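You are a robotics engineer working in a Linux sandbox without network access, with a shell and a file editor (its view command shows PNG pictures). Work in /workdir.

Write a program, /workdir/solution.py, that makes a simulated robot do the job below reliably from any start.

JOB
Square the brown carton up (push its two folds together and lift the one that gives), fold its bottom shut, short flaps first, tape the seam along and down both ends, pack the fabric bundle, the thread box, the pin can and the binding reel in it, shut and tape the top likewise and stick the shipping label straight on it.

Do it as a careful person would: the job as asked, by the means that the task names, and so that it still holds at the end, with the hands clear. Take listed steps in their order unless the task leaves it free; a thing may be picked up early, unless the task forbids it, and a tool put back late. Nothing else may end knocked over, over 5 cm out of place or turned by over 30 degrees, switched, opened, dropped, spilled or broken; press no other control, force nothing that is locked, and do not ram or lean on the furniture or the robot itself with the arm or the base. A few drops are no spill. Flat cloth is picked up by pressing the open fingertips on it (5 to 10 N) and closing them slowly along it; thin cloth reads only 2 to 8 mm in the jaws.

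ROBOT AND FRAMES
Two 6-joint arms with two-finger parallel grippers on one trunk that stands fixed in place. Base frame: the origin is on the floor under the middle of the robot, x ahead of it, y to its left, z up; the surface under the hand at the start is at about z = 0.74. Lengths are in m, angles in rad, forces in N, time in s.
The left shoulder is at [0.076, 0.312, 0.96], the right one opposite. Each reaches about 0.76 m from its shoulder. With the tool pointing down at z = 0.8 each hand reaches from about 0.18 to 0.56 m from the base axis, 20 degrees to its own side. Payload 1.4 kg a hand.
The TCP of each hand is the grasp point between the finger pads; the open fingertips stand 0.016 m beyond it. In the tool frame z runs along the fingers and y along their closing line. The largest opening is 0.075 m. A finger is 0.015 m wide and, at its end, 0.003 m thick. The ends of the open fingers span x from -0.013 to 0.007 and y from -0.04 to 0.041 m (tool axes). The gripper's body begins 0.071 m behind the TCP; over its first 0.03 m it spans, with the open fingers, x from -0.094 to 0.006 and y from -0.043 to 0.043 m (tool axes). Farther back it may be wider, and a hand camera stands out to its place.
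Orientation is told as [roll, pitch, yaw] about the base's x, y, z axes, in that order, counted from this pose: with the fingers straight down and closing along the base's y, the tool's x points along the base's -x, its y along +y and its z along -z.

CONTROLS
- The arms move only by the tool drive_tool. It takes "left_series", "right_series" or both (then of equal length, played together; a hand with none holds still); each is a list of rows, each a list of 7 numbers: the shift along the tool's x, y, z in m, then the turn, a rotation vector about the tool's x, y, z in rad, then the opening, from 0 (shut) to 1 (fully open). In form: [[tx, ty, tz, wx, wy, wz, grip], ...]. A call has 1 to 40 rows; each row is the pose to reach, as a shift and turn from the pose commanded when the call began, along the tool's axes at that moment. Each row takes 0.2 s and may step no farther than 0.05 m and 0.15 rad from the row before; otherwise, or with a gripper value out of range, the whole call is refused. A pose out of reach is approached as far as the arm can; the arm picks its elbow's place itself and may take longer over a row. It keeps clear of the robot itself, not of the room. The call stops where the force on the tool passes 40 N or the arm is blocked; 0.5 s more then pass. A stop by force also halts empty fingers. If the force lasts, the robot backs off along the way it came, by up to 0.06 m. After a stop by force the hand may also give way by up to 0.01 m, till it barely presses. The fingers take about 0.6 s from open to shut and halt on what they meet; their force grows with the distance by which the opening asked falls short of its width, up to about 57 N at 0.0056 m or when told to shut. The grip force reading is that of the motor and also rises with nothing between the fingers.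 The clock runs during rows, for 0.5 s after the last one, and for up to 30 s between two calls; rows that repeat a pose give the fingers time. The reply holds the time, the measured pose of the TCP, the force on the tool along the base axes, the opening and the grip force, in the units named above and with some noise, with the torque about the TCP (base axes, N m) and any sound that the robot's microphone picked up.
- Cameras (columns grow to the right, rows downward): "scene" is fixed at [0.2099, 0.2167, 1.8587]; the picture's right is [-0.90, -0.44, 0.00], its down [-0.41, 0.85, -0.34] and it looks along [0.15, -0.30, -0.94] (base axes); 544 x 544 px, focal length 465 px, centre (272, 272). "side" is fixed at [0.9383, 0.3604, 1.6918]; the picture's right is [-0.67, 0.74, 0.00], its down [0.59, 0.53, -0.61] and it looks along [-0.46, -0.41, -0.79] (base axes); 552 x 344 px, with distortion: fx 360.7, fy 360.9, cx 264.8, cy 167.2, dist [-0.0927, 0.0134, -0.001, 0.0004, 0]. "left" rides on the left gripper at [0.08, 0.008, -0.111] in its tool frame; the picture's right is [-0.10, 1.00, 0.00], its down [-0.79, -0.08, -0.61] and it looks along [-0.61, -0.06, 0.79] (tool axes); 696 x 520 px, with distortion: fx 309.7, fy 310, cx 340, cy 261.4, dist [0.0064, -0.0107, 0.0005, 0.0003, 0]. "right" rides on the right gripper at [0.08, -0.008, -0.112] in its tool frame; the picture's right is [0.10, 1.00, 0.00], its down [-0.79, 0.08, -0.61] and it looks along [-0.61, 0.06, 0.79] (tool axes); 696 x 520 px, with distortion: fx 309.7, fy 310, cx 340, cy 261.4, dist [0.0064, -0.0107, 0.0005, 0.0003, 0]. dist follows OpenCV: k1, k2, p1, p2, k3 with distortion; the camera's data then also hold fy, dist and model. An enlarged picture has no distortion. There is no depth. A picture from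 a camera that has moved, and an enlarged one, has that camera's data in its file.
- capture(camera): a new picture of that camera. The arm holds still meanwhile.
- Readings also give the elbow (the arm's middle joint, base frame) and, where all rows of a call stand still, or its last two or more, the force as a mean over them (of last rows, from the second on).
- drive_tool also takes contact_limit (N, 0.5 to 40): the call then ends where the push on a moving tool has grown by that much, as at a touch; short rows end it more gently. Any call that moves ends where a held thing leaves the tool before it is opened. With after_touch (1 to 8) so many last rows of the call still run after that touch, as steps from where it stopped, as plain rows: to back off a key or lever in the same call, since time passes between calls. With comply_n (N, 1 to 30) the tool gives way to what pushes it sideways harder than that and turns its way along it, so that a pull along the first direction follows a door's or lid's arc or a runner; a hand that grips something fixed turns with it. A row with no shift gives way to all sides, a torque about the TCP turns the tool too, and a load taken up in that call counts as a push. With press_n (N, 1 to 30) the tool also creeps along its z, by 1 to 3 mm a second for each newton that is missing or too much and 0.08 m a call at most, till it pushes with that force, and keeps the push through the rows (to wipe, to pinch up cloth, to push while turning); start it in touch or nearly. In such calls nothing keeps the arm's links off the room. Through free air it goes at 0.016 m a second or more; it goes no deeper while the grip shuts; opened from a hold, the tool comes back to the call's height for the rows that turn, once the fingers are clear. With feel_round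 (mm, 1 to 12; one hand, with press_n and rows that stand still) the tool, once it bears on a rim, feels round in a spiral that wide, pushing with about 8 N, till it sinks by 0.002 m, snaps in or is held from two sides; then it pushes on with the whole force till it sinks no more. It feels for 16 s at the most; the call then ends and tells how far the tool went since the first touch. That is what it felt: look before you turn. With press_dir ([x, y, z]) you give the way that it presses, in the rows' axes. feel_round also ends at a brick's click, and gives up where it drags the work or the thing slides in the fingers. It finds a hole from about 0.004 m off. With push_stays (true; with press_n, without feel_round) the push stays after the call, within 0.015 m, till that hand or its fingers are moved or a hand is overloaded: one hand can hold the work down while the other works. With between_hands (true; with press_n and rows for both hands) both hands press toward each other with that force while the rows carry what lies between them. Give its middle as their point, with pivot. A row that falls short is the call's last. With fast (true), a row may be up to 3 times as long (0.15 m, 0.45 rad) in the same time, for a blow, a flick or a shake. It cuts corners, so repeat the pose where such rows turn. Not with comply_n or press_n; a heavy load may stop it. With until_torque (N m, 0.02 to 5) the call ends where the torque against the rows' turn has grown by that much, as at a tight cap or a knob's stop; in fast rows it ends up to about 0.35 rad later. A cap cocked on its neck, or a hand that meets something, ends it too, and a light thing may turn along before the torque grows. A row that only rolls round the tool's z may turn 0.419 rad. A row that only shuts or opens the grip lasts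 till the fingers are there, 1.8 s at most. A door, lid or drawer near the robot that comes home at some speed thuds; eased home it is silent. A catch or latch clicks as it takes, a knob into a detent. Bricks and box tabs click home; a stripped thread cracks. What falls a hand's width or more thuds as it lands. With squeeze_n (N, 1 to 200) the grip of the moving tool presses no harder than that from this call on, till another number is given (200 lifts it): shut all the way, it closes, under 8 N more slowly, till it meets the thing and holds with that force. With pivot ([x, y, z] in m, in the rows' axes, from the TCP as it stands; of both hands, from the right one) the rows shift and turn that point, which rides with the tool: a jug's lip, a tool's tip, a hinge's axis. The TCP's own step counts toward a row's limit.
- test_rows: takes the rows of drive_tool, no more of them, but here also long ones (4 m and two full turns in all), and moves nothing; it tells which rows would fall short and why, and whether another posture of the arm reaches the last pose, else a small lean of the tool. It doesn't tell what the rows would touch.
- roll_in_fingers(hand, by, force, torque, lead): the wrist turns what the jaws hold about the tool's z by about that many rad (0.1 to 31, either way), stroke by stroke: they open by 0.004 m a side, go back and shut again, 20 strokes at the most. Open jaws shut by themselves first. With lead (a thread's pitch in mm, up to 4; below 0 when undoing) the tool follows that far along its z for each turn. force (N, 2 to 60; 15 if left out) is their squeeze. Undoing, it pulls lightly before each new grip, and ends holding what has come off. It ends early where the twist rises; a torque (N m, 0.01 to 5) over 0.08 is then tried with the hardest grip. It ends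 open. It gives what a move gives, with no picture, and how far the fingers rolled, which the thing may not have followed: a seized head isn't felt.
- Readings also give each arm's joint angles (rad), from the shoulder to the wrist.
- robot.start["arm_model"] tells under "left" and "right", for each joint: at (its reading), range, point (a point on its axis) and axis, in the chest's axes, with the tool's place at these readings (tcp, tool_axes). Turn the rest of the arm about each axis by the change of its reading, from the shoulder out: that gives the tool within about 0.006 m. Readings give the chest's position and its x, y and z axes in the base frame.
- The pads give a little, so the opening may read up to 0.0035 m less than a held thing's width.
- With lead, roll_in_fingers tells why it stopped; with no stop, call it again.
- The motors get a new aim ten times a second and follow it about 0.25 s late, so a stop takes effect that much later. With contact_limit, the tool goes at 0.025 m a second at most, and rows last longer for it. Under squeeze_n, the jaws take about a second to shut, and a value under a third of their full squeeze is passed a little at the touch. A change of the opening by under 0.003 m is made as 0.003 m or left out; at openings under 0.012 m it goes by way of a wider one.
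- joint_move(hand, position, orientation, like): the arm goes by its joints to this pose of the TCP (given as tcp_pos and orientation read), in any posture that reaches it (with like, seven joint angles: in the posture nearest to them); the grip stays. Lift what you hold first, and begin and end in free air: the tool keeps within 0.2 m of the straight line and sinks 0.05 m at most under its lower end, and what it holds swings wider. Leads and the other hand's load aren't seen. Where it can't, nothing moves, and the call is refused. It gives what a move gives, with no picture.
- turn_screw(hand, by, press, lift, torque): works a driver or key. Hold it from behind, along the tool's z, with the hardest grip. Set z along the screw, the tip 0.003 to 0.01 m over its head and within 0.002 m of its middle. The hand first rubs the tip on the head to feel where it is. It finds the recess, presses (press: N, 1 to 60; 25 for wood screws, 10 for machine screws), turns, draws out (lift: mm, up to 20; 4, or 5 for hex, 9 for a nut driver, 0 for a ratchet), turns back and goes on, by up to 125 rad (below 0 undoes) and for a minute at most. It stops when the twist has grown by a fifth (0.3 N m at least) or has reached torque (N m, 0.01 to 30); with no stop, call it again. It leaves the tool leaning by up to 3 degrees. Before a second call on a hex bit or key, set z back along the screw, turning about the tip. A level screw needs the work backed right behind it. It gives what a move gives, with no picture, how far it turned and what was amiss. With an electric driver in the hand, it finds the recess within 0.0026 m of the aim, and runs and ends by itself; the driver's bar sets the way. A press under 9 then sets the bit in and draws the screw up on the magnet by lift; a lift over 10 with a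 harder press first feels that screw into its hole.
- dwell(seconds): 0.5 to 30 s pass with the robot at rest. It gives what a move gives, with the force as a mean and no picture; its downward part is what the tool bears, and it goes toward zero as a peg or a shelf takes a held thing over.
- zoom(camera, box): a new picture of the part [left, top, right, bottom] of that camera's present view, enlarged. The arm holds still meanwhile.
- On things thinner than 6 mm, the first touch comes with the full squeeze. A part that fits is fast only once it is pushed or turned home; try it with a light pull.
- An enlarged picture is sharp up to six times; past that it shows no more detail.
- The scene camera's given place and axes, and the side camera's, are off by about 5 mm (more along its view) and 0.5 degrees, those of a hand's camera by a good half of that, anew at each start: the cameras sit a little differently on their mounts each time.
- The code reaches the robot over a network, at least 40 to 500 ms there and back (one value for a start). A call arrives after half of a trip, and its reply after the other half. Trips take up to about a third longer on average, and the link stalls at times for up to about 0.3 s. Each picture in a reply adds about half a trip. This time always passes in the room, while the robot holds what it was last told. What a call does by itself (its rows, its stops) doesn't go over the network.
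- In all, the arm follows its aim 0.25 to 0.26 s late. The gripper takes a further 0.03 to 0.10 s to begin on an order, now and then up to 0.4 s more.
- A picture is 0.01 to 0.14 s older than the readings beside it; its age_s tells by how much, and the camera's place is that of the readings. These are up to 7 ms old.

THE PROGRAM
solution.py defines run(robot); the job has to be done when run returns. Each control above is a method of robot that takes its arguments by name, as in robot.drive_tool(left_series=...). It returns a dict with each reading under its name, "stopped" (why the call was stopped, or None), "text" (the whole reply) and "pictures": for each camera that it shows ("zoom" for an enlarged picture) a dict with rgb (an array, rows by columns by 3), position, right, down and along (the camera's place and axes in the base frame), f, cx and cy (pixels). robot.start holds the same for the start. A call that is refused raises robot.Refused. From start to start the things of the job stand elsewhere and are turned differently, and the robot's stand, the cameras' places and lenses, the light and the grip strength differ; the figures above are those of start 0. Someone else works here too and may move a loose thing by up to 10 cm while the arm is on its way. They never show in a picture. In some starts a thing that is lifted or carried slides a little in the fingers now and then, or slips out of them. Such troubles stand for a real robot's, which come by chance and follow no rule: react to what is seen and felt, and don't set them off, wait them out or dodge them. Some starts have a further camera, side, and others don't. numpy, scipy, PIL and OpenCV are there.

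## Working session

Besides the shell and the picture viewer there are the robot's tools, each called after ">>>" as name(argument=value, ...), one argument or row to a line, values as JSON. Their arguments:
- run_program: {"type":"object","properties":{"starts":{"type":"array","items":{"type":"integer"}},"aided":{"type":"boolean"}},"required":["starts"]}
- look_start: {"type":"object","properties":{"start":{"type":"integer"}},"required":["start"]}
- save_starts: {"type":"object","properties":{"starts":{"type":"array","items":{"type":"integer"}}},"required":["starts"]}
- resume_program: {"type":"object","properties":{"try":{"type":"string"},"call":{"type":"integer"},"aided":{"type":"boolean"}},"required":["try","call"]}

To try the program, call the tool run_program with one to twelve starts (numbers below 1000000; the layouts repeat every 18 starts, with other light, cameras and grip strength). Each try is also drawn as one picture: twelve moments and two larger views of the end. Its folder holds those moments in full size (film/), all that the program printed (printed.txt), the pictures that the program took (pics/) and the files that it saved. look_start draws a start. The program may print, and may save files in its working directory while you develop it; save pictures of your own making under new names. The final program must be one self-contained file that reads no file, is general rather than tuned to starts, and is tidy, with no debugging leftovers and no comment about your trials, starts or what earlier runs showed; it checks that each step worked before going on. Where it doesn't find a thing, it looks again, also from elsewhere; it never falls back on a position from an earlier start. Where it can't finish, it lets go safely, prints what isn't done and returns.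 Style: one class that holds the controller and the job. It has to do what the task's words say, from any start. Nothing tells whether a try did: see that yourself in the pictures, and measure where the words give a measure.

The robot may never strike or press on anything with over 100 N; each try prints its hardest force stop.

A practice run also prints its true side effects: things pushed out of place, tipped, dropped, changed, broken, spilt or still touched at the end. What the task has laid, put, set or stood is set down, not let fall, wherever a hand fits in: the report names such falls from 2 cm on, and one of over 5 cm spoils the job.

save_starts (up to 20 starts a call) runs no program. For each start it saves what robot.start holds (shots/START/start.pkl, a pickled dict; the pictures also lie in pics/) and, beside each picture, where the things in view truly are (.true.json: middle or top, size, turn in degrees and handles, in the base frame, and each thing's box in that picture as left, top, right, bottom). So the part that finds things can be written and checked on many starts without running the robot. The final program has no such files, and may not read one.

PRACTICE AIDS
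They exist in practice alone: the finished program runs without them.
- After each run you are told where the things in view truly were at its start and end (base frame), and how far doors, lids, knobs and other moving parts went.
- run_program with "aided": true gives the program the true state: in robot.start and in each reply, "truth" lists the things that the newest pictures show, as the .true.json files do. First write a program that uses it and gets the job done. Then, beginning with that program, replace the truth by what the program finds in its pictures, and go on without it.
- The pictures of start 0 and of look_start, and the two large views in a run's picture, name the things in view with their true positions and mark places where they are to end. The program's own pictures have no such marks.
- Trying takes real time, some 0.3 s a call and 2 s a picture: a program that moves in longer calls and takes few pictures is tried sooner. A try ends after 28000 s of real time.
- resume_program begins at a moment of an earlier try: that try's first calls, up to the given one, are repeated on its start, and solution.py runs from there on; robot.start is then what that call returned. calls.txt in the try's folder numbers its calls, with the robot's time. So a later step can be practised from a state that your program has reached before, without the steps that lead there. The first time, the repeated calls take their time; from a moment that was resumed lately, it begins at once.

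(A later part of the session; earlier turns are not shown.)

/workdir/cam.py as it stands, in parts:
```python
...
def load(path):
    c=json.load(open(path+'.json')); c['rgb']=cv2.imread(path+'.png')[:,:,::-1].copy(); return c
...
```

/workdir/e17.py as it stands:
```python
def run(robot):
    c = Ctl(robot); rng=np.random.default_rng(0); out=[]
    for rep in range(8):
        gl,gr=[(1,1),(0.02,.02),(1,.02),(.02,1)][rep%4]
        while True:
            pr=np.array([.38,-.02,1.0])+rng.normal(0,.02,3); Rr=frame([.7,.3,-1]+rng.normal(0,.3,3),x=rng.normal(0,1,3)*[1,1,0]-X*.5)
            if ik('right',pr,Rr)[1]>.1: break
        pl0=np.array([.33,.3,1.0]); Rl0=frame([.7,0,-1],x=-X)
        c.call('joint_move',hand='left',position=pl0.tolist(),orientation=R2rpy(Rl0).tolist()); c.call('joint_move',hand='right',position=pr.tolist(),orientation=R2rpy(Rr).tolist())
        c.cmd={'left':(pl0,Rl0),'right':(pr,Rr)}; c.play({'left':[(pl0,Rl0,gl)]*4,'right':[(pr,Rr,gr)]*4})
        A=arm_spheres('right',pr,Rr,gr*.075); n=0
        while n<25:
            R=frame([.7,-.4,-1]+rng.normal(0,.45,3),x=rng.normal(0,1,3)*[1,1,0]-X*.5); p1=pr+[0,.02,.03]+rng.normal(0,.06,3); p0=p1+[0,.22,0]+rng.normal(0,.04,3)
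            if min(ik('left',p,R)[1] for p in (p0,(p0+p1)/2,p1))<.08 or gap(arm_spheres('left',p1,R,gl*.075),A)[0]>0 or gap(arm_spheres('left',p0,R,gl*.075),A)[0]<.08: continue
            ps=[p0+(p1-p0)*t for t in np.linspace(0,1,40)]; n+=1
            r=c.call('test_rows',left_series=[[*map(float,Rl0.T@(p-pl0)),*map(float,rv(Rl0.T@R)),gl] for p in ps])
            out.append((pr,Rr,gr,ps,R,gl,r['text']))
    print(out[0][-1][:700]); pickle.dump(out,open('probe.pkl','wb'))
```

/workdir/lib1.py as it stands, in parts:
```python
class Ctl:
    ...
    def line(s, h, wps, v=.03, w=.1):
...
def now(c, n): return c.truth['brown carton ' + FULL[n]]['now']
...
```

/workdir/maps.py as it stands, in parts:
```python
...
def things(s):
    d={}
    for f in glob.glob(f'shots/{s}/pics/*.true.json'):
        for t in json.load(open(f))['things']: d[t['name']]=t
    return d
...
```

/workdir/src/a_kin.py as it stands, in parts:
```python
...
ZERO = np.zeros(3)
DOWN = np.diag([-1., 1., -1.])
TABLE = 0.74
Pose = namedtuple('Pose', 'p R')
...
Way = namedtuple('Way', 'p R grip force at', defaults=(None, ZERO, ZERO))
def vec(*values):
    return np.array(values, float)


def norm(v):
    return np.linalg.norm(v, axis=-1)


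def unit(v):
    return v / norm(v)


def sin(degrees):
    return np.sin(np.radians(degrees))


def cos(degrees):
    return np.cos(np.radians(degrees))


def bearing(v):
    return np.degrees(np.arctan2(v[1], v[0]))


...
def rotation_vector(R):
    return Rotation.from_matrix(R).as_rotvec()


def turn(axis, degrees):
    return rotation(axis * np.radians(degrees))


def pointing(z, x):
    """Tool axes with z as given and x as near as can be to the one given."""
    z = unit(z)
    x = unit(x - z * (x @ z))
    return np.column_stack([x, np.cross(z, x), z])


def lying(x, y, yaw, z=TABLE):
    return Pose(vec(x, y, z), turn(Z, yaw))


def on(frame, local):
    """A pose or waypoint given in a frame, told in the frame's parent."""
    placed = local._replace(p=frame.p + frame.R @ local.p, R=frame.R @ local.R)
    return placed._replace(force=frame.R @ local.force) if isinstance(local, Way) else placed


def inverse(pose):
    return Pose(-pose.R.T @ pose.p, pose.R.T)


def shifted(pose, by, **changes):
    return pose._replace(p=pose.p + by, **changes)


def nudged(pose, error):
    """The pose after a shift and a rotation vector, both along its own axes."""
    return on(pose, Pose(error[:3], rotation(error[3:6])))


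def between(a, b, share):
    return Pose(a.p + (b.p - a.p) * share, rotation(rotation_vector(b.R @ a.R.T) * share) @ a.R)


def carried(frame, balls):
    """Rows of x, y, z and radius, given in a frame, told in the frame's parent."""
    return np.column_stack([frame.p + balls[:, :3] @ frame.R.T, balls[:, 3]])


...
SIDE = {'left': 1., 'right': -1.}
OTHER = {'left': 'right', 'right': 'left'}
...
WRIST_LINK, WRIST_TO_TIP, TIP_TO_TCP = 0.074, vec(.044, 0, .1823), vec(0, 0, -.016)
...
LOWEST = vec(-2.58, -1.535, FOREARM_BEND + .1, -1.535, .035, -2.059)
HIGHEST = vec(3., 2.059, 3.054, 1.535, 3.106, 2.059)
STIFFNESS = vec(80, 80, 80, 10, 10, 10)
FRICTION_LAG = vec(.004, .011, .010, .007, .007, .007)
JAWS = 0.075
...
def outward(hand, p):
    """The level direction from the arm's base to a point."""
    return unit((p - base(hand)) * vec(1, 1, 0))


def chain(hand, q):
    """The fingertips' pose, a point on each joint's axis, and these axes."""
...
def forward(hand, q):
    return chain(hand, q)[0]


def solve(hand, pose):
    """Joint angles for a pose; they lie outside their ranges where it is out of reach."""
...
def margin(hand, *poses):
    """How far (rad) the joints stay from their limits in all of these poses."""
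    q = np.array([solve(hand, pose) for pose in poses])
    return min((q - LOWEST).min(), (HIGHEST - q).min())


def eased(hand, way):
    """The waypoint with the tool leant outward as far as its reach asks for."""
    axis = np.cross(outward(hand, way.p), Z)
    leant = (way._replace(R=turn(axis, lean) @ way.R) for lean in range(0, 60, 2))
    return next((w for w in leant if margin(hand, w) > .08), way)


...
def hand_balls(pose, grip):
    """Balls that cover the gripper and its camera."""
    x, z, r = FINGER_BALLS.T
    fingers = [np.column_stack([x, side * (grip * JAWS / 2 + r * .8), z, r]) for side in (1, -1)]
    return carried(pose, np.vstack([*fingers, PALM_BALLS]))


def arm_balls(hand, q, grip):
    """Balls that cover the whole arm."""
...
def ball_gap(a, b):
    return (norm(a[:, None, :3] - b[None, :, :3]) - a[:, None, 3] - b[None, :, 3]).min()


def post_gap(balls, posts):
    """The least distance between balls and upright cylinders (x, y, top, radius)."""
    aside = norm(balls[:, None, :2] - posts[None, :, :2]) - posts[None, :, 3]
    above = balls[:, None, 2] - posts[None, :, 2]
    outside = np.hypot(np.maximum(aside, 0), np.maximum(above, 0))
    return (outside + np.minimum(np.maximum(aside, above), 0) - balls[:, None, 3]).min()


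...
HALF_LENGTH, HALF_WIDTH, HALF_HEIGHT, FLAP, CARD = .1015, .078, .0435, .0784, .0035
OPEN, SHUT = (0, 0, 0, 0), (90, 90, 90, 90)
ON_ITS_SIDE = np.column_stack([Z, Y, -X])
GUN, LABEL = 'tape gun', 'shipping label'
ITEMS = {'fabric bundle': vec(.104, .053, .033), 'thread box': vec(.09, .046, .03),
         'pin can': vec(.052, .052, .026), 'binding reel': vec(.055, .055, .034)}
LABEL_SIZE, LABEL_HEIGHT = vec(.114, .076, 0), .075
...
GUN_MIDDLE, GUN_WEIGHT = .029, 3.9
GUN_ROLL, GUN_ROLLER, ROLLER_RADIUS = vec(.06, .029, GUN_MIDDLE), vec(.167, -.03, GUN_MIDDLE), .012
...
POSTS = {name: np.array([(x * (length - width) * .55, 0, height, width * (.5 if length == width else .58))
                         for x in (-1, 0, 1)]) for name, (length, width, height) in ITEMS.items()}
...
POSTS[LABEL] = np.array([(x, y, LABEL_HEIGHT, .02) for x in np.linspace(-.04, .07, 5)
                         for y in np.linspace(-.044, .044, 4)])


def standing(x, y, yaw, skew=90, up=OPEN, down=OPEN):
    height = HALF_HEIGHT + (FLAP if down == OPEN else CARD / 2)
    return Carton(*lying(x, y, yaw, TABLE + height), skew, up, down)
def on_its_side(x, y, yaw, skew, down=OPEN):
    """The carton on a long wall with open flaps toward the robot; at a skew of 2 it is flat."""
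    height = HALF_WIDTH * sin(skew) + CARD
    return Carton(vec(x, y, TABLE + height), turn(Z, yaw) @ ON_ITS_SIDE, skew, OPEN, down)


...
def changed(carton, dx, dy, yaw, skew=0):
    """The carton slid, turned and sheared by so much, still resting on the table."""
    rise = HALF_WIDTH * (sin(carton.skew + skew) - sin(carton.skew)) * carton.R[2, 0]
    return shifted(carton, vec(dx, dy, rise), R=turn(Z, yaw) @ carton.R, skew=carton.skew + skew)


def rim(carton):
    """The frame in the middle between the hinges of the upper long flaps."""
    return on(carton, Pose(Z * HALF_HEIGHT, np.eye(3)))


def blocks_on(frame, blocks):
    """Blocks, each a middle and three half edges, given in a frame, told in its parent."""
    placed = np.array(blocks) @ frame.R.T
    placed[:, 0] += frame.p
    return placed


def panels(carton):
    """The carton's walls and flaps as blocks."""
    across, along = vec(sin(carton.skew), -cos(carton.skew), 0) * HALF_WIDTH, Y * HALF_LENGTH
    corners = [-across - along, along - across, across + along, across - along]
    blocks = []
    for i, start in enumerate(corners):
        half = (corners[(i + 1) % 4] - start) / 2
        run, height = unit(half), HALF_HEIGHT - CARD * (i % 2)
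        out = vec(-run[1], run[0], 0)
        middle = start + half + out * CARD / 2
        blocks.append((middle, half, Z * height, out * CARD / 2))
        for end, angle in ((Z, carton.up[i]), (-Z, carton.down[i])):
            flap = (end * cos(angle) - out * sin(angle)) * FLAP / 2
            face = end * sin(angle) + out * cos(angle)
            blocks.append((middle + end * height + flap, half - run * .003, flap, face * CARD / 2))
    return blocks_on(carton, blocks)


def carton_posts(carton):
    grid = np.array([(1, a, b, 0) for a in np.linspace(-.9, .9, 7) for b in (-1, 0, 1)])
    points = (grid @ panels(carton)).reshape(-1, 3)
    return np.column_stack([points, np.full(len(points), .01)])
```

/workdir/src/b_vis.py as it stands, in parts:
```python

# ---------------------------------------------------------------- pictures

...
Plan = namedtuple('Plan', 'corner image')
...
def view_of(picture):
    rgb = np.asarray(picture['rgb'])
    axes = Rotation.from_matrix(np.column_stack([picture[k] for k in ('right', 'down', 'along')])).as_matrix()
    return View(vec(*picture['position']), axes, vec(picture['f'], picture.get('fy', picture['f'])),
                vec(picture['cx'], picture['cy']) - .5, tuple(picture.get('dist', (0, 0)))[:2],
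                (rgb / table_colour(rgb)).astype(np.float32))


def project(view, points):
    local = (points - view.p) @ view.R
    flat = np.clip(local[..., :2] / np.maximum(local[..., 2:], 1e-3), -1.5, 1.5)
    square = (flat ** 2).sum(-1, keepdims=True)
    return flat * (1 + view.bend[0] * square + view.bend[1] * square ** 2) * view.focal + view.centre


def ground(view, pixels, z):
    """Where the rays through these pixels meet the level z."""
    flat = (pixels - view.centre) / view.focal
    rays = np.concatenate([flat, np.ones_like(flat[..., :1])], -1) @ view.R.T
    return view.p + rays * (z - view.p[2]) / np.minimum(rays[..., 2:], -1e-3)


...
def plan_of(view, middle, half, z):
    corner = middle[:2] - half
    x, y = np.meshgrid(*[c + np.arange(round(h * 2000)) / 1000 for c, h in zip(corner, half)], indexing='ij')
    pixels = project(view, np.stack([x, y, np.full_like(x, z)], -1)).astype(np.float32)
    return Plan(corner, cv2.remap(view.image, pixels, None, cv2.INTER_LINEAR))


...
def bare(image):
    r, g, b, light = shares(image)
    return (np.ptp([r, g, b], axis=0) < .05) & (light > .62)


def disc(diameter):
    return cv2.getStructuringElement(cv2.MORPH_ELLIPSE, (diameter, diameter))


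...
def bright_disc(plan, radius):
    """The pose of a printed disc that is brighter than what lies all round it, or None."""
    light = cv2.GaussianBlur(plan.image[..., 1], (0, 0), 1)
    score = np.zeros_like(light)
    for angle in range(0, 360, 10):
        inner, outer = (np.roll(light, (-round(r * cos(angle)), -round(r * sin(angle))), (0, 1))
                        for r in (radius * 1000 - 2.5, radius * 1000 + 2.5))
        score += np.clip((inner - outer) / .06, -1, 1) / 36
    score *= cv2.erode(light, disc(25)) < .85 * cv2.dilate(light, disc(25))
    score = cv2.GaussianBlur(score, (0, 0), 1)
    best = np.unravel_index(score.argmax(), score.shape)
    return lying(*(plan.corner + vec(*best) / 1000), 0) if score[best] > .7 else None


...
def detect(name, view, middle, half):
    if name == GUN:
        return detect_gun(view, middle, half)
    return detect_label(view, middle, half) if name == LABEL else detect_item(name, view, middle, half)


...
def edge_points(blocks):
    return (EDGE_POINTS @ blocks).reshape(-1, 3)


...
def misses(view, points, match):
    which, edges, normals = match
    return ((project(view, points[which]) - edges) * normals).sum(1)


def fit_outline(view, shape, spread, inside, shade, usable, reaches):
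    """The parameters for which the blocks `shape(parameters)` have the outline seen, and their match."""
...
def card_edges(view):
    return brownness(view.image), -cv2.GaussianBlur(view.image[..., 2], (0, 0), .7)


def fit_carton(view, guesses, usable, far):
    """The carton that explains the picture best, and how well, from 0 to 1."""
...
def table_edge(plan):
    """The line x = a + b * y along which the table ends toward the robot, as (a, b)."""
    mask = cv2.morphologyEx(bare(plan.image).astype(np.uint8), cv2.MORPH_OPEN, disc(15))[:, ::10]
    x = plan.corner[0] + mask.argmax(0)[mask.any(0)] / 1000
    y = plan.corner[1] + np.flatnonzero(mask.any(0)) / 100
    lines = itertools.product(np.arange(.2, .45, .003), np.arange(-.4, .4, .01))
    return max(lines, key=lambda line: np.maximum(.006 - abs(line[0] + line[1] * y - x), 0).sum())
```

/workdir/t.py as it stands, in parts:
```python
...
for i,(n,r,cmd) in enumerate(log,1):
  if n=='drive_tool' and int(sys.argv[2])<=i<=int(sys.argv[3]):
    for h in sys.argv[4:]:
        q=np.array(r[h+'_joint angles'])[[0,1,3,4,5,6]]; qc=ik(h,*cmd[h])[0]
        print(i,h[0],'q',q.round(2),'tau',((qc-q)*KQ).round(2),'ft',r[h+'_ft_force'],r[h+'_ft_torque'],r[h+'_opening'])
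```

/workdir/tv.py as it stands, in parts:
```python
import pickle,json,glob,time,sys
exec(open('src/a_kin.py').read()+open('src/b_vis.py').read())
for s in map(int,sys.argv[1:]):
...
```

```bash
cd /workdir && python3 - <<'EOF'
s=open('src/b_vis.py').read()
s=s.replace("""    score = cv2.GaussianBlur(score, (0, 0), 1)
""","""    score *= cv2.blur(plan.image.min(2), (31, 31)) > .75
    score = cv2.GaussianBlur(score, (0, 0), 1)
""")
s+='''

def likeness(known, seen, usable):
    """The best correlation of a plan's image with a slightly larger one, over all shifts."""
    known, seen = (cv2.GaussianBlur(image, (0, 0), 1.5) for image in (known, seen))
    rows, columns = known.shape[:2]
    scores = [0]
    for i, j in itertools.product(range(0, seen.shape[0] - rows + 1, 2), repeat=2):
        mask = usable[i:i + rows, j:j + columns]
        if mask.sum() > 200:
            a, b = known[mask], seen[i:i + rows, j:j + columns][mask]
            a, b = (a - a.mean(0)).ravel(), (b - b.mean(0)).ravel()
            scores.append(a @ b / (norm(a) * norm(b) + 1e-6))
    return max(scores)
'''
open('src/b_vis.py','w').write(s)
s=open('src/a_kin.py').read()
a=s.index('def panels'); b=s.index('def carton_posts')
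s=s[:a]+'''def hinge(carton, wall):
    """The frame in the middle of a wall's upper crease, with x inward and z up."""
    if wall in (NEAR, FAR):
        middle = vec(sin(carton.skew), -cos(carton.skew), 0) * HALF_WIDTH * (wall - 1)
        return on(carton, lying(*middle[:2], 90 * wall, HALF_HEIGHT))
    return on(carton, lying(0, HALF_LENGTH * (2 - wall), carton.skew + 90 * (wall + 1), HALF_HEIGHT - CARD))


def panels(carton):
    """The carton's walls and flaps as blocks."""
    blocks = []
    for wall in (NEAR, LEFT, FAR, RIGHT):
        half, height = (HALF_WIDTH, HALF_HEIGHT - CARD) if wall % 2 else (HALF_LENGTH, HALF_HEIGHT)
        middle = vec(-CARD / 2, 0, -height)
        local = [(middle, Y * half, Z * height, X * CARD / 2)]
        for end, angle in ((Z, carton.up[wall]), (-Z, carton.down[wall])):
            flap, face = end * cos(angle) + X * sin(angle), end * sin(angle) - X * cos(angle)
            local.append((middle + end * height + flap * FLAP / 2, Y * (half - .003),
                          flap * FLAP / 2, face * CARD / 2))
        blocks.append(blocks_on(hinge(carton, wall), local))
    return np.vstack(blocks)


'''+s[b:]
s=s.replace("OPEN, SHUT = (0","NEAR, LEFT, FAR, RIGHT = range(4)\nEND = {'left': LEFT, 'right': RIGHT}\nOPEN, SHUT = (0")
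open('src/a_kin.py','w').write(s)
EOF
cat > src/c_way.py <<'EOF'


# ---------------------------------------------------------------- how the hands meet the things

PACKER = {'fabric bundle': 'left', 'thread box': 'left', 'pin can': 'right', 'binding reel': 'right'}
SEAM_YAW = 48


def parked(hand):
    return Way(vec(.174, .545 * SIDE[hand], .99), turn(Z, 65 * SIDE[hand]) @ DOWN)


def backed(way, distance, **changes):
    return shifted(way, -way.R[:, 2] * distance, **changes)


def poke(flat, y, z, lean=12, force=ZERO):
    """The left fingers' leading corners at a point over the flat carton's middle line."""
    R = pointing(vec(0, -sin(lean), -cos(lean)), -Y)
    return on(flat, Way(vec(0, y, z) - R[:, 0] * .007, R, .5, force))


def stop(flat, y, lean=0, force=ZERO):
    """The right fingertips on the table at the flat carton's middle line."""
    return on(flat, Way(Y * y, pointing(vec(.1, sin(lean), -cos(lean)), -X), .02, force))


def opened(flat, fold, angle, push):
    """Both hands on the folds of a carton that is open by this angle; its right fold is at y = fold."""
    across = vec(0, 2 * HALF_WIDTH + 2 * HALF_LENGTH * cos(angle), 2 * HALF_LENGTH * sin(angle))
    force = -unit(across) * push
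    left = poke(flat, fold + across[1] + .006 * sin(angle), across[2] + .003, 12 + angle / 10, force)
    right = stop(flat, fold - .005, max(angle - 50, 0), vec(0, -force[1], -4))
    return {'left': eased('left', left), 'right': right}


def pinch(carton, wall, angle, along, out, lean, camera=1):
    """Jaws on both faces of an upper flap that is folded in by this angle."""
    R = pointing(vec(0, sin(lean), -cos(lean)), Y * camera)
    flap = on(hinge(carton, wall), Pose(ZERO, turn(Y, angle)))
    return on(flap, Way(vec(-CARD / 2, along, out) - R @ TIP_TO_TCP, R))


def raising_pinch(carton):
    return pinch(carton, FAR, 0, 0, .05, -33)


def squaring_pinch(hand, carton):
    side = SIDE[hand]
    return pinch(carton, END[hand], 0, -.018 * side, .042, 15 * side, -side)


def long_pinch(carton, wall, angle, down=0):
    along, out, lean = (-.083, .055, 52) if wall == FAR else (.086, .06, -65)
    return pinch(carton, wall, angle, along, out, lean)._replace(force=-Z * down)


def short_push(hand, carton, angle, push=0, gap=0):
    """Fingertips on the outer face of a short flap that is folded in by this angle."""
    flap = on(hinge(carton, END[hand]), Pose(ZERO, turn(Y, angle)))
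    lean = np.interp(angle, (75, 120, 140), (30, 20, 8))
    way = on(flap, Way(vec(-.006 - gap, -.02 * SIDE[hand], .055), np.eye(3), .02, X * push))
    return way._replace(R=carton.R @ pointing(vec(.25 * cos(lean), -SIDE[hand] * sin(lean), -cos(lean)), -X))


def short_hold(carton, z, down=0):
    """The open right hand across the ends of both short flaps."""
    return eased('right', on(rim(carton), Way(vec(-.028, 0, z), pointing(vec(.15, .15, -1), -X), 1, -Z * down)))


def seam_hold(carton, z, down=0):
    """The open left hand across the seam."""
    return on(rim(carton), Way(vec(0, .045, z), pointing(vec(0, -.9, -1), Y), 1, -Z * down))


def brace(carton, z, down=0):
    """The left fingertips on the far flap, clear of the gun at the left end."""
    tip = on(rim(carton), lying(.055, .01, 0, z)).p
    out = outward('left', tip)
    across = np.cross(Z, out)
    return Way(tip, pointing(.35 * out - .4 * across - Z, -across), .02, -Z * down)


def pad(hand, point, force=ZERO):
    """The back of a fingertip on a level face, where it has the best hold."""
    out = outward(hand, point)
    R = pointing(out * sin(38) - Z * cos(38), np.cross(Z, out) * SIDE[hand])
    return Way(point + Z * .002, R, 0, force)


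def squeeze(hand, frame, x, z, push=0, gap=0):
    """The back of a fingertip on an end wall."""
    inward, slant = -Y * SIDE[hand], turn(Y, 50) @ X
    R = pointing(inward * cos(52) + slant * sin(52), -slant) @ turn(Z, 90 * SIDE[hand])
    return on(frame, Way(vec(x, 0, z) - inward * (.108 + gap), R, 0, (inward + Z * .07) * push))


def item_grasp(name, yaw, lean=12, roll=0):
    """The jaws round an item's upper part; at a lean of 12 the hand fits into the carton."""
    R = turn(Z, yaw) @ DOWN @ turn(X, roll) @ turn(Y, lean)
    return Way(Z * (ITEMS[name][2] - .016 + .014 * sin(abs(roll))) - (R @ TIP_TO_TCP) * vec(.5, .5, 0), R, 1)


def gun_grasp(lean, for_taping=False):
    """The jaws round the gun's handle; for taping, the camera lies over the roll."""
    R = pointing(vec(sin(lean), 0, -cos(lean)), X if for_taping else -X)
    return Way(vec(-.022 if for_taping else -.04, 0, GUN_MIDDLE) - R @ TIP_TO_TCP, R, .8)


def rolling(carton, grasp, y, z, tilt, force=ZERO):
    """The gun's roller at a point over the seam, with the handle tilted ahead by so much."""
    along, across = vec(0, -sin(tilt), -cos(tilt)), vec(0, -cos(tilt), sin(tilt))
    R = np.column_stack([along, across, -X])
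    way = on(Pose(vec(0, y, z) - R @ GUN_ROLLER, R), grasp)
    return on(rim(carton), Way(way.p, way.R, None, force, grasp.R.T @ (GUN_ROLLER - grasp.p)))
EOF
cat > src/d_ctl.py <<'EOF'


def require(condition, complaint):
    if not condition:
        raise RuntimeError(complaint)


class Packer:
    """The controller of both arms, what it knows of the table, and the job."""

    def __init__(self, robot):
        self.robot = robot
        self.readings = dict(robot.start)
        self.offset = {hand: np.zeros(6) for hand in SIDE}  # true joint angles less their readings
        self.lag = {hand: np.zeros(6) for hand in SIDE}
        self.way, self.sent, self.adrift = {}, {}, set()
        for hand in SIDE:
            self.take_over(hand, min(self.opening(hand) / JAWS, 1))
        self.mount = {}
        self.scene_error = np.zeros(6)
        self.sounds = ''
        self.load = dict.fromkeys(SIDE)  # the name of what a hand carries, and the grasp on it
        self.things, self.last_seen = {}, {}
        self.carton = self.edge = self.room = None
        self.bench = self.flat_spot = self.gun_home = self.gun_spot = None

    # ------------------------------------------------------------ moving

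    def call(self, control, **arguments):
        reply = getattr(self.robot, control)(**arguments)
        self.readings.update(reply)
        self.sounds += ''.join(line for line in reply.get('text', '').splitlines() if 'heard' in line)
        return reply

    def read_joints(self, hand):
        return np.delete(vec(*self.readings[hand + '_joint angles']), 2)

    def pose(self, hand):
        return forward(hand, self.read_joints(hand) + self.offset[hand])

    def opening(self, hand):
        return self.readings[hand + '_opening']

    def take_over(self, hand, grip):
        """Goes on from where the arm stands; its aim is not known exactly till it is parked."""
        self.way[hand] = Way(*self.pose(hand), grip)
        self.sent[hand] = np.append(self.read_joints(hand), grip)
        self.adrift.add(hand)

    def deflection(self, hand, q, force, at):
        """How far the joints yield to this force and to the gun's weight."""
        pose, points, axes = chain(hand, q)
        moments = np.cross(pose.p + pose.R @ at - points, force)
        if self.load[hand] and self.load[hand][0] == GUN:
            gun = on(pose, inverse(self.load[hand][1]))
            moments += np.cross(gun.p + gun.R @ vec(.05, .01, GUN_MIDDLE) - points, Z * GUN_WEIGHT)
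        return (moments * axes).sum(1) / STIFFNESS

    def midway(self, hand, goal, share, by_joints):
        """The joint angles part of the way to a waypoint, and the aim that holds them there."""
        start = self.way[hand]
        if by_joints:
            q = solve(hand, start) * (1 - share) + solve(hand, goal) * share
        else:
            q = solve(hand, between(start, goal, share))
        force = start.force * (1 - share) + goal.force * share
        return q, q + self.deflection(hand, q, force, goal.at) - self.offset[hand]

    def tcp(self, hand, aim):
        return on(forward(hand, aim[:6]), Pose(TIP_TO_TCP, np.eye(3)))

    def rows_needed(self, hand, aims, step):
        poses = [self.tcp(hand, aim) for aim in aims]
        widest = max(max(norm(a.p - b.p) / step, norm(rotation_vector(a.R @ b.R.T)) / min(step * 8, .14))
                     for a, b in zip(poses, poses[1:]))
        return int(widest * (len(poses) - 1)) + 1

    def move(self, *stations, step=.02, by_joints=False, **options):
        """Takes the hands through stations, each a dict with a waypoint for every hand that moves."""
        aims = {hand: [self.sent[hand]] for hand in stations[0]}
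        for hand, goal in itertools.chain(*[station.items() for station in stations]):
            nearest = forward(hand, np.clip(solve(hand, goal), LOWEST, HIGHEST))
            require(norm(nearest.p - goal.p) < .015, f'a pose is out of reach of the {hand} hand')
        for station in stations:
            count = max(self.rows_needed(hand, [self.midway(hand, goal, i / 6, by_joints)[1] for i in range(7)], step)
                        for hand, goal in station.items())
            for hand, goal in station.items():
                before, grip = solve(hand, self.way[hand]), self.way[hand].grip
                goal = goal._replace(grip=grip) if goal.grip is None else goal
                for share in np.arange(1, count + 1) / count:
                    q, aim = self.midway(hand, goal, share, by_joints)
                    self.lag[hand] = np.clip(self.lag[hand] + 2 * (q - before), -FRICTION_LAG, FRICTION_LAG)
                    aims[hand].append(np.append(np.clip(aim + self.lag[hand], LOWEST, HIGHEST),
                                                grip + (goal.grip - grip) * share))
                    before = q
                self.way[hand] = goal
        self.play(aims, options)

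    def play(self, aims, options):
        """Sends lists of joint aims, each with a grip, as rows that are short enough."""
        rows = []
        for i in range(1, len(next(iter(aims.values())))):
            parts = max(self.rows_needed(hand, aim[i - 1:i + 1], .048) for hand, aim in aims.items())
            rows += [{hand: aim[i - 1] + (aim[i] - aim[i - 1]) * (k + 1) / parts for hand, aim in aims.items()}
                     for k in range(parts)]
        for first in range(0, len(rows), 40):
            series = {}
            for hand in aims:
                start = inverse(self.tcp(hand, self.sent[hand]))
                steps = [(on(start, self.tcp(hand, row[hand])), row[hand]) for row in rows[first:first + 40]]
                series[hand + '_series'] = [np.r_[pose.p, rotation_vector(pose.R), np.clip(aim[6], 0, 1)].tolist()
                                            for pose, aim in steps]
                self.sent[hand] = steps[-1][1]
            stopped = self.call('drive_tool', **series, **options)['stopped']
            for hand in aims if stopped else ():
                self.take_over(hand, 0 if self.load[hand] else min(self.opening(hand) / JAWS, 1))
            require(not stopped, f'a move was stopped: {stopped}')

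    def go(self, hand, *ways, **options):
        self.move(*[{hand: way} for way in ways], **options)

    def both(self, *makers, **options):
        """Moves both hands through the waypoints that each maker gives for a hand."""
        self.move(*[{hand: maker(hand) for hand in SIDE} for maker in makers], **options)

    def grip(self, hands, opening, newtons=200):
        self.move({hand: self.way[hand]._replace(grip=opening) for hand in hands}, squeeze_n=newtons)

    def posts(self, *skipped):
        """Cylinders that cover the trunk and all that is on the table."""
        posts = [[(.03, y, 1., .09) for y in np.linspace(-.3, .3, 7)]]
        posts += [carried(pose, POSTS[name]) for name, pose in self.things.items() if name not in skipped]
        if self.carton and 'carton' not in skipped:
            posts.append(carton_posts(self.carton))
        return np.vstack(posts)

    def balls(self, hand, q, grip):
        """Balls that cover an arm and its load."""
        balls = arm_balls(hand, q, grip)
        if not self.load[hand]:
            return balls
        name, grasp = self.load[hand]
        return np.vstack([balls, carried(on(forward(hand, q), inverse(grasp)), BALLS[name])])

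    def route(self, hand, goal, other_way):
        """Waypoints that lead a hand by its joints to a goal without touching anything."""
        start, posts = self.way[hand], self.posts()
        grip = max(start.grip, goal.grip or 0)
        other = self.balls(OTHER[hand], solve(OTHER[hand], other_way), 1)

        def room(q):
            balls = self.balls(hand, q, grip)
            return min((balls[:, 2] - balls[:, 3]).min() - TABLE, post_gap(balls, posts),
                       ball_gap(balls, other) - .02)

        ends = [(q, room(q)) for q in (solve(hand, start), solve(hand, goal))]

        def shortfall(vias):
            knots = [ends[0][0], *[solve(hand, via) for via in vias], ends[1][0]]
            path = np.vstack([np.linspace(a, b, int(abs(b - a).max() / .1) + 3) for a, b in zip(knots, knots[1:])])
            return max(min(.03, *[free - .004 + .08 * norm(q - end) for end, free in ends]) - room(q) for q in path)

        def lifted(way, up, back):
            return eased(hand, Way(way.p + Z * up - outward(hand, way.p) * back, way.R))

        middle = Way(*forward(hand, (ends[0][0] + ends[1][0]) / 2))
        choices = [[]] + [[lifted(way, up, back) for way in ways]
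                          for up, back in ((.04, 0), (.05, .05), (.1, .02), (.1, .1), (.16, .06), (.22, .1))
                          for ways in ([goal], [start], [start, goal], [start, middle, goal])]
        tried = []
        for vias in choices:
            if not vias or margin(hand, *vias) > 0:
                tried.append((shortfall(vias), vias))
                if tried[-1][0] <= 0:
                    break
        lack, vias = min(tried, key=lambda pair: pair[0])
        require(lack < .022, f'there is no free way for the {hand} hand')
        return [*vias, goal]

    def travel(self, **goals):
        """Takes hands through free air to their goals."""
        routes = {hand: self.route(hand, goal, goals.get(OTHER[hand], self.way[OTHER[hand]]))
                  for hand, goal in goals.items()}
        self.move(*[{hand: route[min(i, len(route) - 1)] for hand, route in routes.items()}
                    for i in range(max(map(len, routes.values())))],
                  step=.03 if any(self.load[hand] for hand in goals) else .045, by_joints=True)

    def park(self, *hands):
        """Takes hands out of the scene camera's view of the table."""
        away = {hand: parked(hand) for hand in hands or SIDE if norm(self.way[hand].p - parked(hand).p) > .001}
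        if away:
            self.travel(**away)
        for hand in self.adrift & set(away):
            tcp = self.tcp(hand, self.sent[hand])
            self.call('joint_move', hand=hand, position=tcp.p.tolist(),
                      orientation=Rotation.from_matrix(tcp.R @ DOWN).as_euler('xyz').tolist(),
                      like=np.insert(self.sent[hand][:6], 2, 0).tolist())
            self.adrift.remove(hand)

    # ------------------------------------------------------------ seeing

    def scene(self, box):
        view = view_of(self.call('zoom', camera='scene', box=[int(v) for v in box])['pictures']['zoom'])
        return view._replace(**nudged(Pose(view.p, view.R), self.scene_error)._asdict())

    def close_up(self, point, half):
        whole = view_of(self.robot.start['pictures']['scene'])
        size = vec(*whole.image.shape[1::-1])
        reach = size / size.min() * min(half * whole.focal[0] / norm(whole.p - point), size.min() / 2)
        middle = np.clip(project(whole, point), reach, size - reach)
        return self.scene([*(middle - reach), *(middle + reach)])

    def overview(self):
        """The scene camera's whole view, put together from its enlarged quarters."""
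        rows, columns = (n // 2 for n in self.robot.start['pictures']['scene']['rgb'].shape[:2])
        tiles = [[self.scene([x, y, x + columns, y + rows]) for x in (0, columns)] for y in (0, rows)]
        return tiles[0][0]._replace(image=np.vstack([np.hstack([tile.image for tile in row]) for row in tiles]))

    def hand_view(self, hand):
        view = view_of(self.call('capture', camera=hand)['pictures'][hand])
        self.mount.setdefault(hand, on(inverse(self.pose(hand)), Pose(view.p, view.R)))
        return view._replace(**on(self.pose(hand), self.mount[hand])._asdict())

    def unhidden(self, view):
        """The mask of the pixels that no arm hides."""
        mask = np.ones(view.image.shape[:2], np.uint8)
        for hand in SIDE:
            balls = self.balls(hand, self.read_joints(hand) + self.offset[hand], self.opening(hand) / JAWS)
            depths = (balls[:, :3] - view.p) @ view.R[:, 2]
            for pixel, depth, radius in zip(project(view, balls[:, :3]), depths, balls[:, 3]):
                if depth > .07:
                    cv2.circle(mask, tuple(map(int, pixel)), int((radius + .003) * view.focal[0] / depth) + 6, 0, -1)
        return mask

    def over_table(self, points):
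        """How far points lie behind the table's edge."""
        return points[..., 0] - self.edge[0] - self.edge[1] * points[..., 1]

    def usable(self, view):
        """The mask of the pixels in which brown card can be told from what lies behind it."""
        pixels = np.dstack(np.indices(view.image.shape[:2])[::-1]).astype(float)
        return self.unhidden(view) * (self.over_table(ground(view, pixels, TABLE)) > .008)

    def viewpoints(self, hand, target, count):
        """Poses, as unlike one another as can be, from which a hand's camera sees a target."""
        posts, mount, found = self.posts(), self.mount[hand], []
        sight = mount.R @ unit(vec(0, -.25, 1))
        swing = bearing(outward(hand, target))
        for pitch, swerve, roll, distance in itertools.product(
                (0, -20, -40, -55), (-35, 0, 35), (-100, -50, 0, 50, 100), (.3, .38)):
            R = turn(Z, swing) @ turn(Y, pitch) @ turn(X, swerve) @ DOWN @ turn(Z, roll)
            way = Way(target - R @ (mount.p + sight * distance), R, 0)
            balls = hand_balls(way, 0)
            if (margin(hand, way) > .15 and (R @ sight)[2] < -.6 and way.p[0] > .27 and balls[:, 0].max() < .66
                    and balls[:, 2].min() > TABLE + .12 and post_gap(balls, posts) > .04):
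                found.append((solve(hand, way) * vec(1, 1, 1, 1.5, 2, 1), way))
        chosen = found[:1]
        while len(chosen) < min(count, len(found)):
            chosen.append(max(found, key=lambda pair: min(norm(pair[0] - q) for q, _ in chosen)))
        return [way for _, way in sorted(chosen, key=lambda pair: pair[0][5])]

    def note(self, name, view, middle=vec(.5, 0, 0), half=vec(.35, .7)):
        pose = detect(name, view, middle, half)
        if pose:
            self.things[name], self.last_seen[name] = pose, view
        return pose

    def survey(self, names):
        """Finds things anywhere on the table, if need be with a hand's camera."""
        self.park()
        view = self.overview()
        for name in [name for name in names if not self.note(name, view)]:
            self.things.pop(name, None)
            self.search(name)
        return view

    def search(self, name):
        for hand in SIDE:
            self.hand_view(hand)
            for x, y in itertools.product((.4, .58), (.1, .3, .5)):
                for way in self.viewpoints(hand, vec(x, y * SIDE[hand], TABLE), 1):
                    self.travel(**{hand: way})
                    if self.note(name, self.hand_view(hand), vec(x, y * SIDE[hand], 0), vec(.25, .25)):
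                        return self.park()
            self.park()
        raise RuntimeError(f'the {name} is nowhere to be seen')

    def find(self, name):
        """Where a thing is now."""
        before = self.things.get(name)
        if not (before and self.note(name, self.close_up(before.p, .2), before.p, vec(.2, .2))):
            self.survey([name])
        return self.things[name]

    def still_there(self, hand, name, height):
        """Whether a hand's camera shows a thing as it was last seen."""
        middle = on(self.things[name], lying(-.06 if name == GUN else 0, 0, 0)).p
        view = self.hand_view(hand)
        known = plan_of(self.last_seen[name], middle, vec(.036, .036), TABLE + height)
        seen, usable = (plan_of(view._replace(image=image), middle, vec(.044, .044), TABLE + height).image
                        for image in (view.image, self.unhidden(view)))
        return likeness(known.image, seen, usable > 0) > .45

    def find_carton(self, *guesses, turns=(-12, -6, 0, 6, 12), far=.08):
        """The carton's pose, from the guess that comes nearest to what the scene camera shows."""
        self.park()
        view = self.close_up(guesses[0].p, .2 + far)
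        tries = [changed(guess, 0, 0, yaw) for guess in guesses for yaw in turns]
        self.carton, fit = fit_carton(view, tries, self.usable(view), far)
        if fit < .7 and far < .2:
            return self.find_carton(*guesses, turns=range(-60, 61, 5), far=.2)
        require(fit > .6, 'the carton does not look as it should')
        return self.carton

    def map_table(self):
        """Finds the things, the table's edge, the flat carton, and how much room each spot has."""
        view = self.survey([*ITEMS, GUN, LABEL])
        plan = plan_of(view, vec(.5, 0, 0), vec(.35, .7), TABLE)
        self.edge = table_edge(plan)
        middle = (self.things[GUN].p[1] + self.things[LABEL].p[1]) / 2
        self.find_carton(on_its_side(self.edge[0] + .15, middle, 0, 2), turns=range(-60, 61, 5), far=.15)
        light = cv2.GaussianBlur(plan.image.mean(2), (0, 0), 1)
        free = (bare(plan.image) & (cv2.morphologyEx(light, cv2.MORPH_BLACKHAT, disc(9)) < .1)).astype(np.uint8)
        for x, y, _, radius in self.posts(LABEL):
            cv2.circle(free, tuple(map(int, (vec(x, y) - plan.corner)[::-1] * 1000)), int(radius * 1000) + 30, 1, -1)
        depth = self.over_table(plan.corner + np.dstack(np.indices(free.shape)) / 1000)
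        free = (cv2.morphologyEx(free, cv2.MORPH_CLOSE, disc(9)) * (depth < .03) | free) * (depth > 0) * (depth < .45)
        self.room = Plan(plan.corner, cv2.distanceTransform(free, cv2.DIST_L2, 3) / 1000)
        self.gun_home = self.things[GUN]

    def sighting(self, view, reaches):
        """The flat carton's outline in a view whose pose is only roughly known, or None."""
        def shape(x):
            return blocks_on(on(Pose(view.p, view.R), inverse(nudged(Pose(view.p, view.R), x))), blocks)

        blocks = panels(self.carton)
        usable = cv2.morphologyEx(bare(view.image).astype(np.uint8), cv2.MORPH_DILATE, disc(5))
        x, match = fit_outline(view, shape, vec(.02, .02, .02, .08, .08, .08), *card_edges(view), usable, reaches)
        good = abs(misses(view, edge_points(shape(x)), match)) < 1.5
        sound = good.sum() > max(40, .7 * len(good)) and norm(x[:3]) < .05 and norm(x[3:]) < .2
        return [part[good] for part in match] if sound else None

    def calibrate(self):
        """Finds the joints' offsets and the cameras' errors from views of the flat carton."""
        sights = []
        for hand in SIDE:
            self.hand_view(hand)
            for way in self.viewpoints(hand, self.carton.p, 8):
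                self.travel(**{hand: way})
                sights.append((hand, self.read_joints(hand), self.hand_view(hand)))
            self.park()
        before = self.carton
        require(norm(self.find_carton(before).p - before.p) < .003, 'the carton has moved')
        sights = [(*sight, self.sighting(sight[2], (36, 24, 14, 7, 3, 3))) for sight in sights]
        sights = [sight for sight in sights if sight[3]]
        scene = self.close_up(self.carton.p, .25)
        scene_match = self.sighting(scene, (6, 3, 3))
        require(scene_match and all(sum(s[0] == hand for s in sights) > 3 for hand in SIDE),
                'the cameras do not show the flat carton well')
        lens = vec(.003, .003, .005, .005, .005, .005)
        arm = np.r_[np.radians([.7, 1.2, 1.2, 2, 1.7, 3]), lens]
        spread = np.r_[.1, .1, 20, lens * 2, arm, arm]
        part = {'left': slice(9, 21), 'right': slice(21, 33)}

        def errors(x):
            points = edge_points(panels(changed(self.carton, *x[:3])))
            pixels = [misses(scene._replace(**nudged(Pose(scene.p, scene.R), x[3:9])._asdict()), points, scene_match)]
            for hand, q, view, match in sights:
                offset, error = np.split(x[part[hand]], 2)
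                camera = nudged(on(forward(hand, q + offset), self.mount[hand]), error)
                pixels.append(misses(view._replace(**camera._asdict()), points, match))
            return np.r_[np.concatenate(pixels) / 4, x / spread]

        x = least_squares(errors, np.zeros(len(spread)), x_scale=spread, max_nfev=20).x
        self.scene_error = x[3:9]
        for hand in SIDE:
            self.offset[hand], error = np.split(x[part[hand]], 2)
            self.mount[hand] = nudged(self.mount[hand], error)
EOF
python3 - <<'EOF'
s=open('/workdir/src/a_kin.py').read()
s=s.replace('''                         for y in np.linspace(-.044, .044, 4)])
''','''                         for y in np.linspace(-.044, .044, 4)])
# Balls that cover each thing while it is carried.
BALLS = {name: posts * vec(1, 1, .5, 1) for name, posts in POSTS.items()}
BALLS[LABEL] = np.array([(x, y, LABEL_HEIGHT, .01) for x in (-.04, 0, .05) for y in (-.03, .03)])
''')
open('/workdir/src/a_kin.py','w').write(s)
EOF
```

```text
(no output)
```

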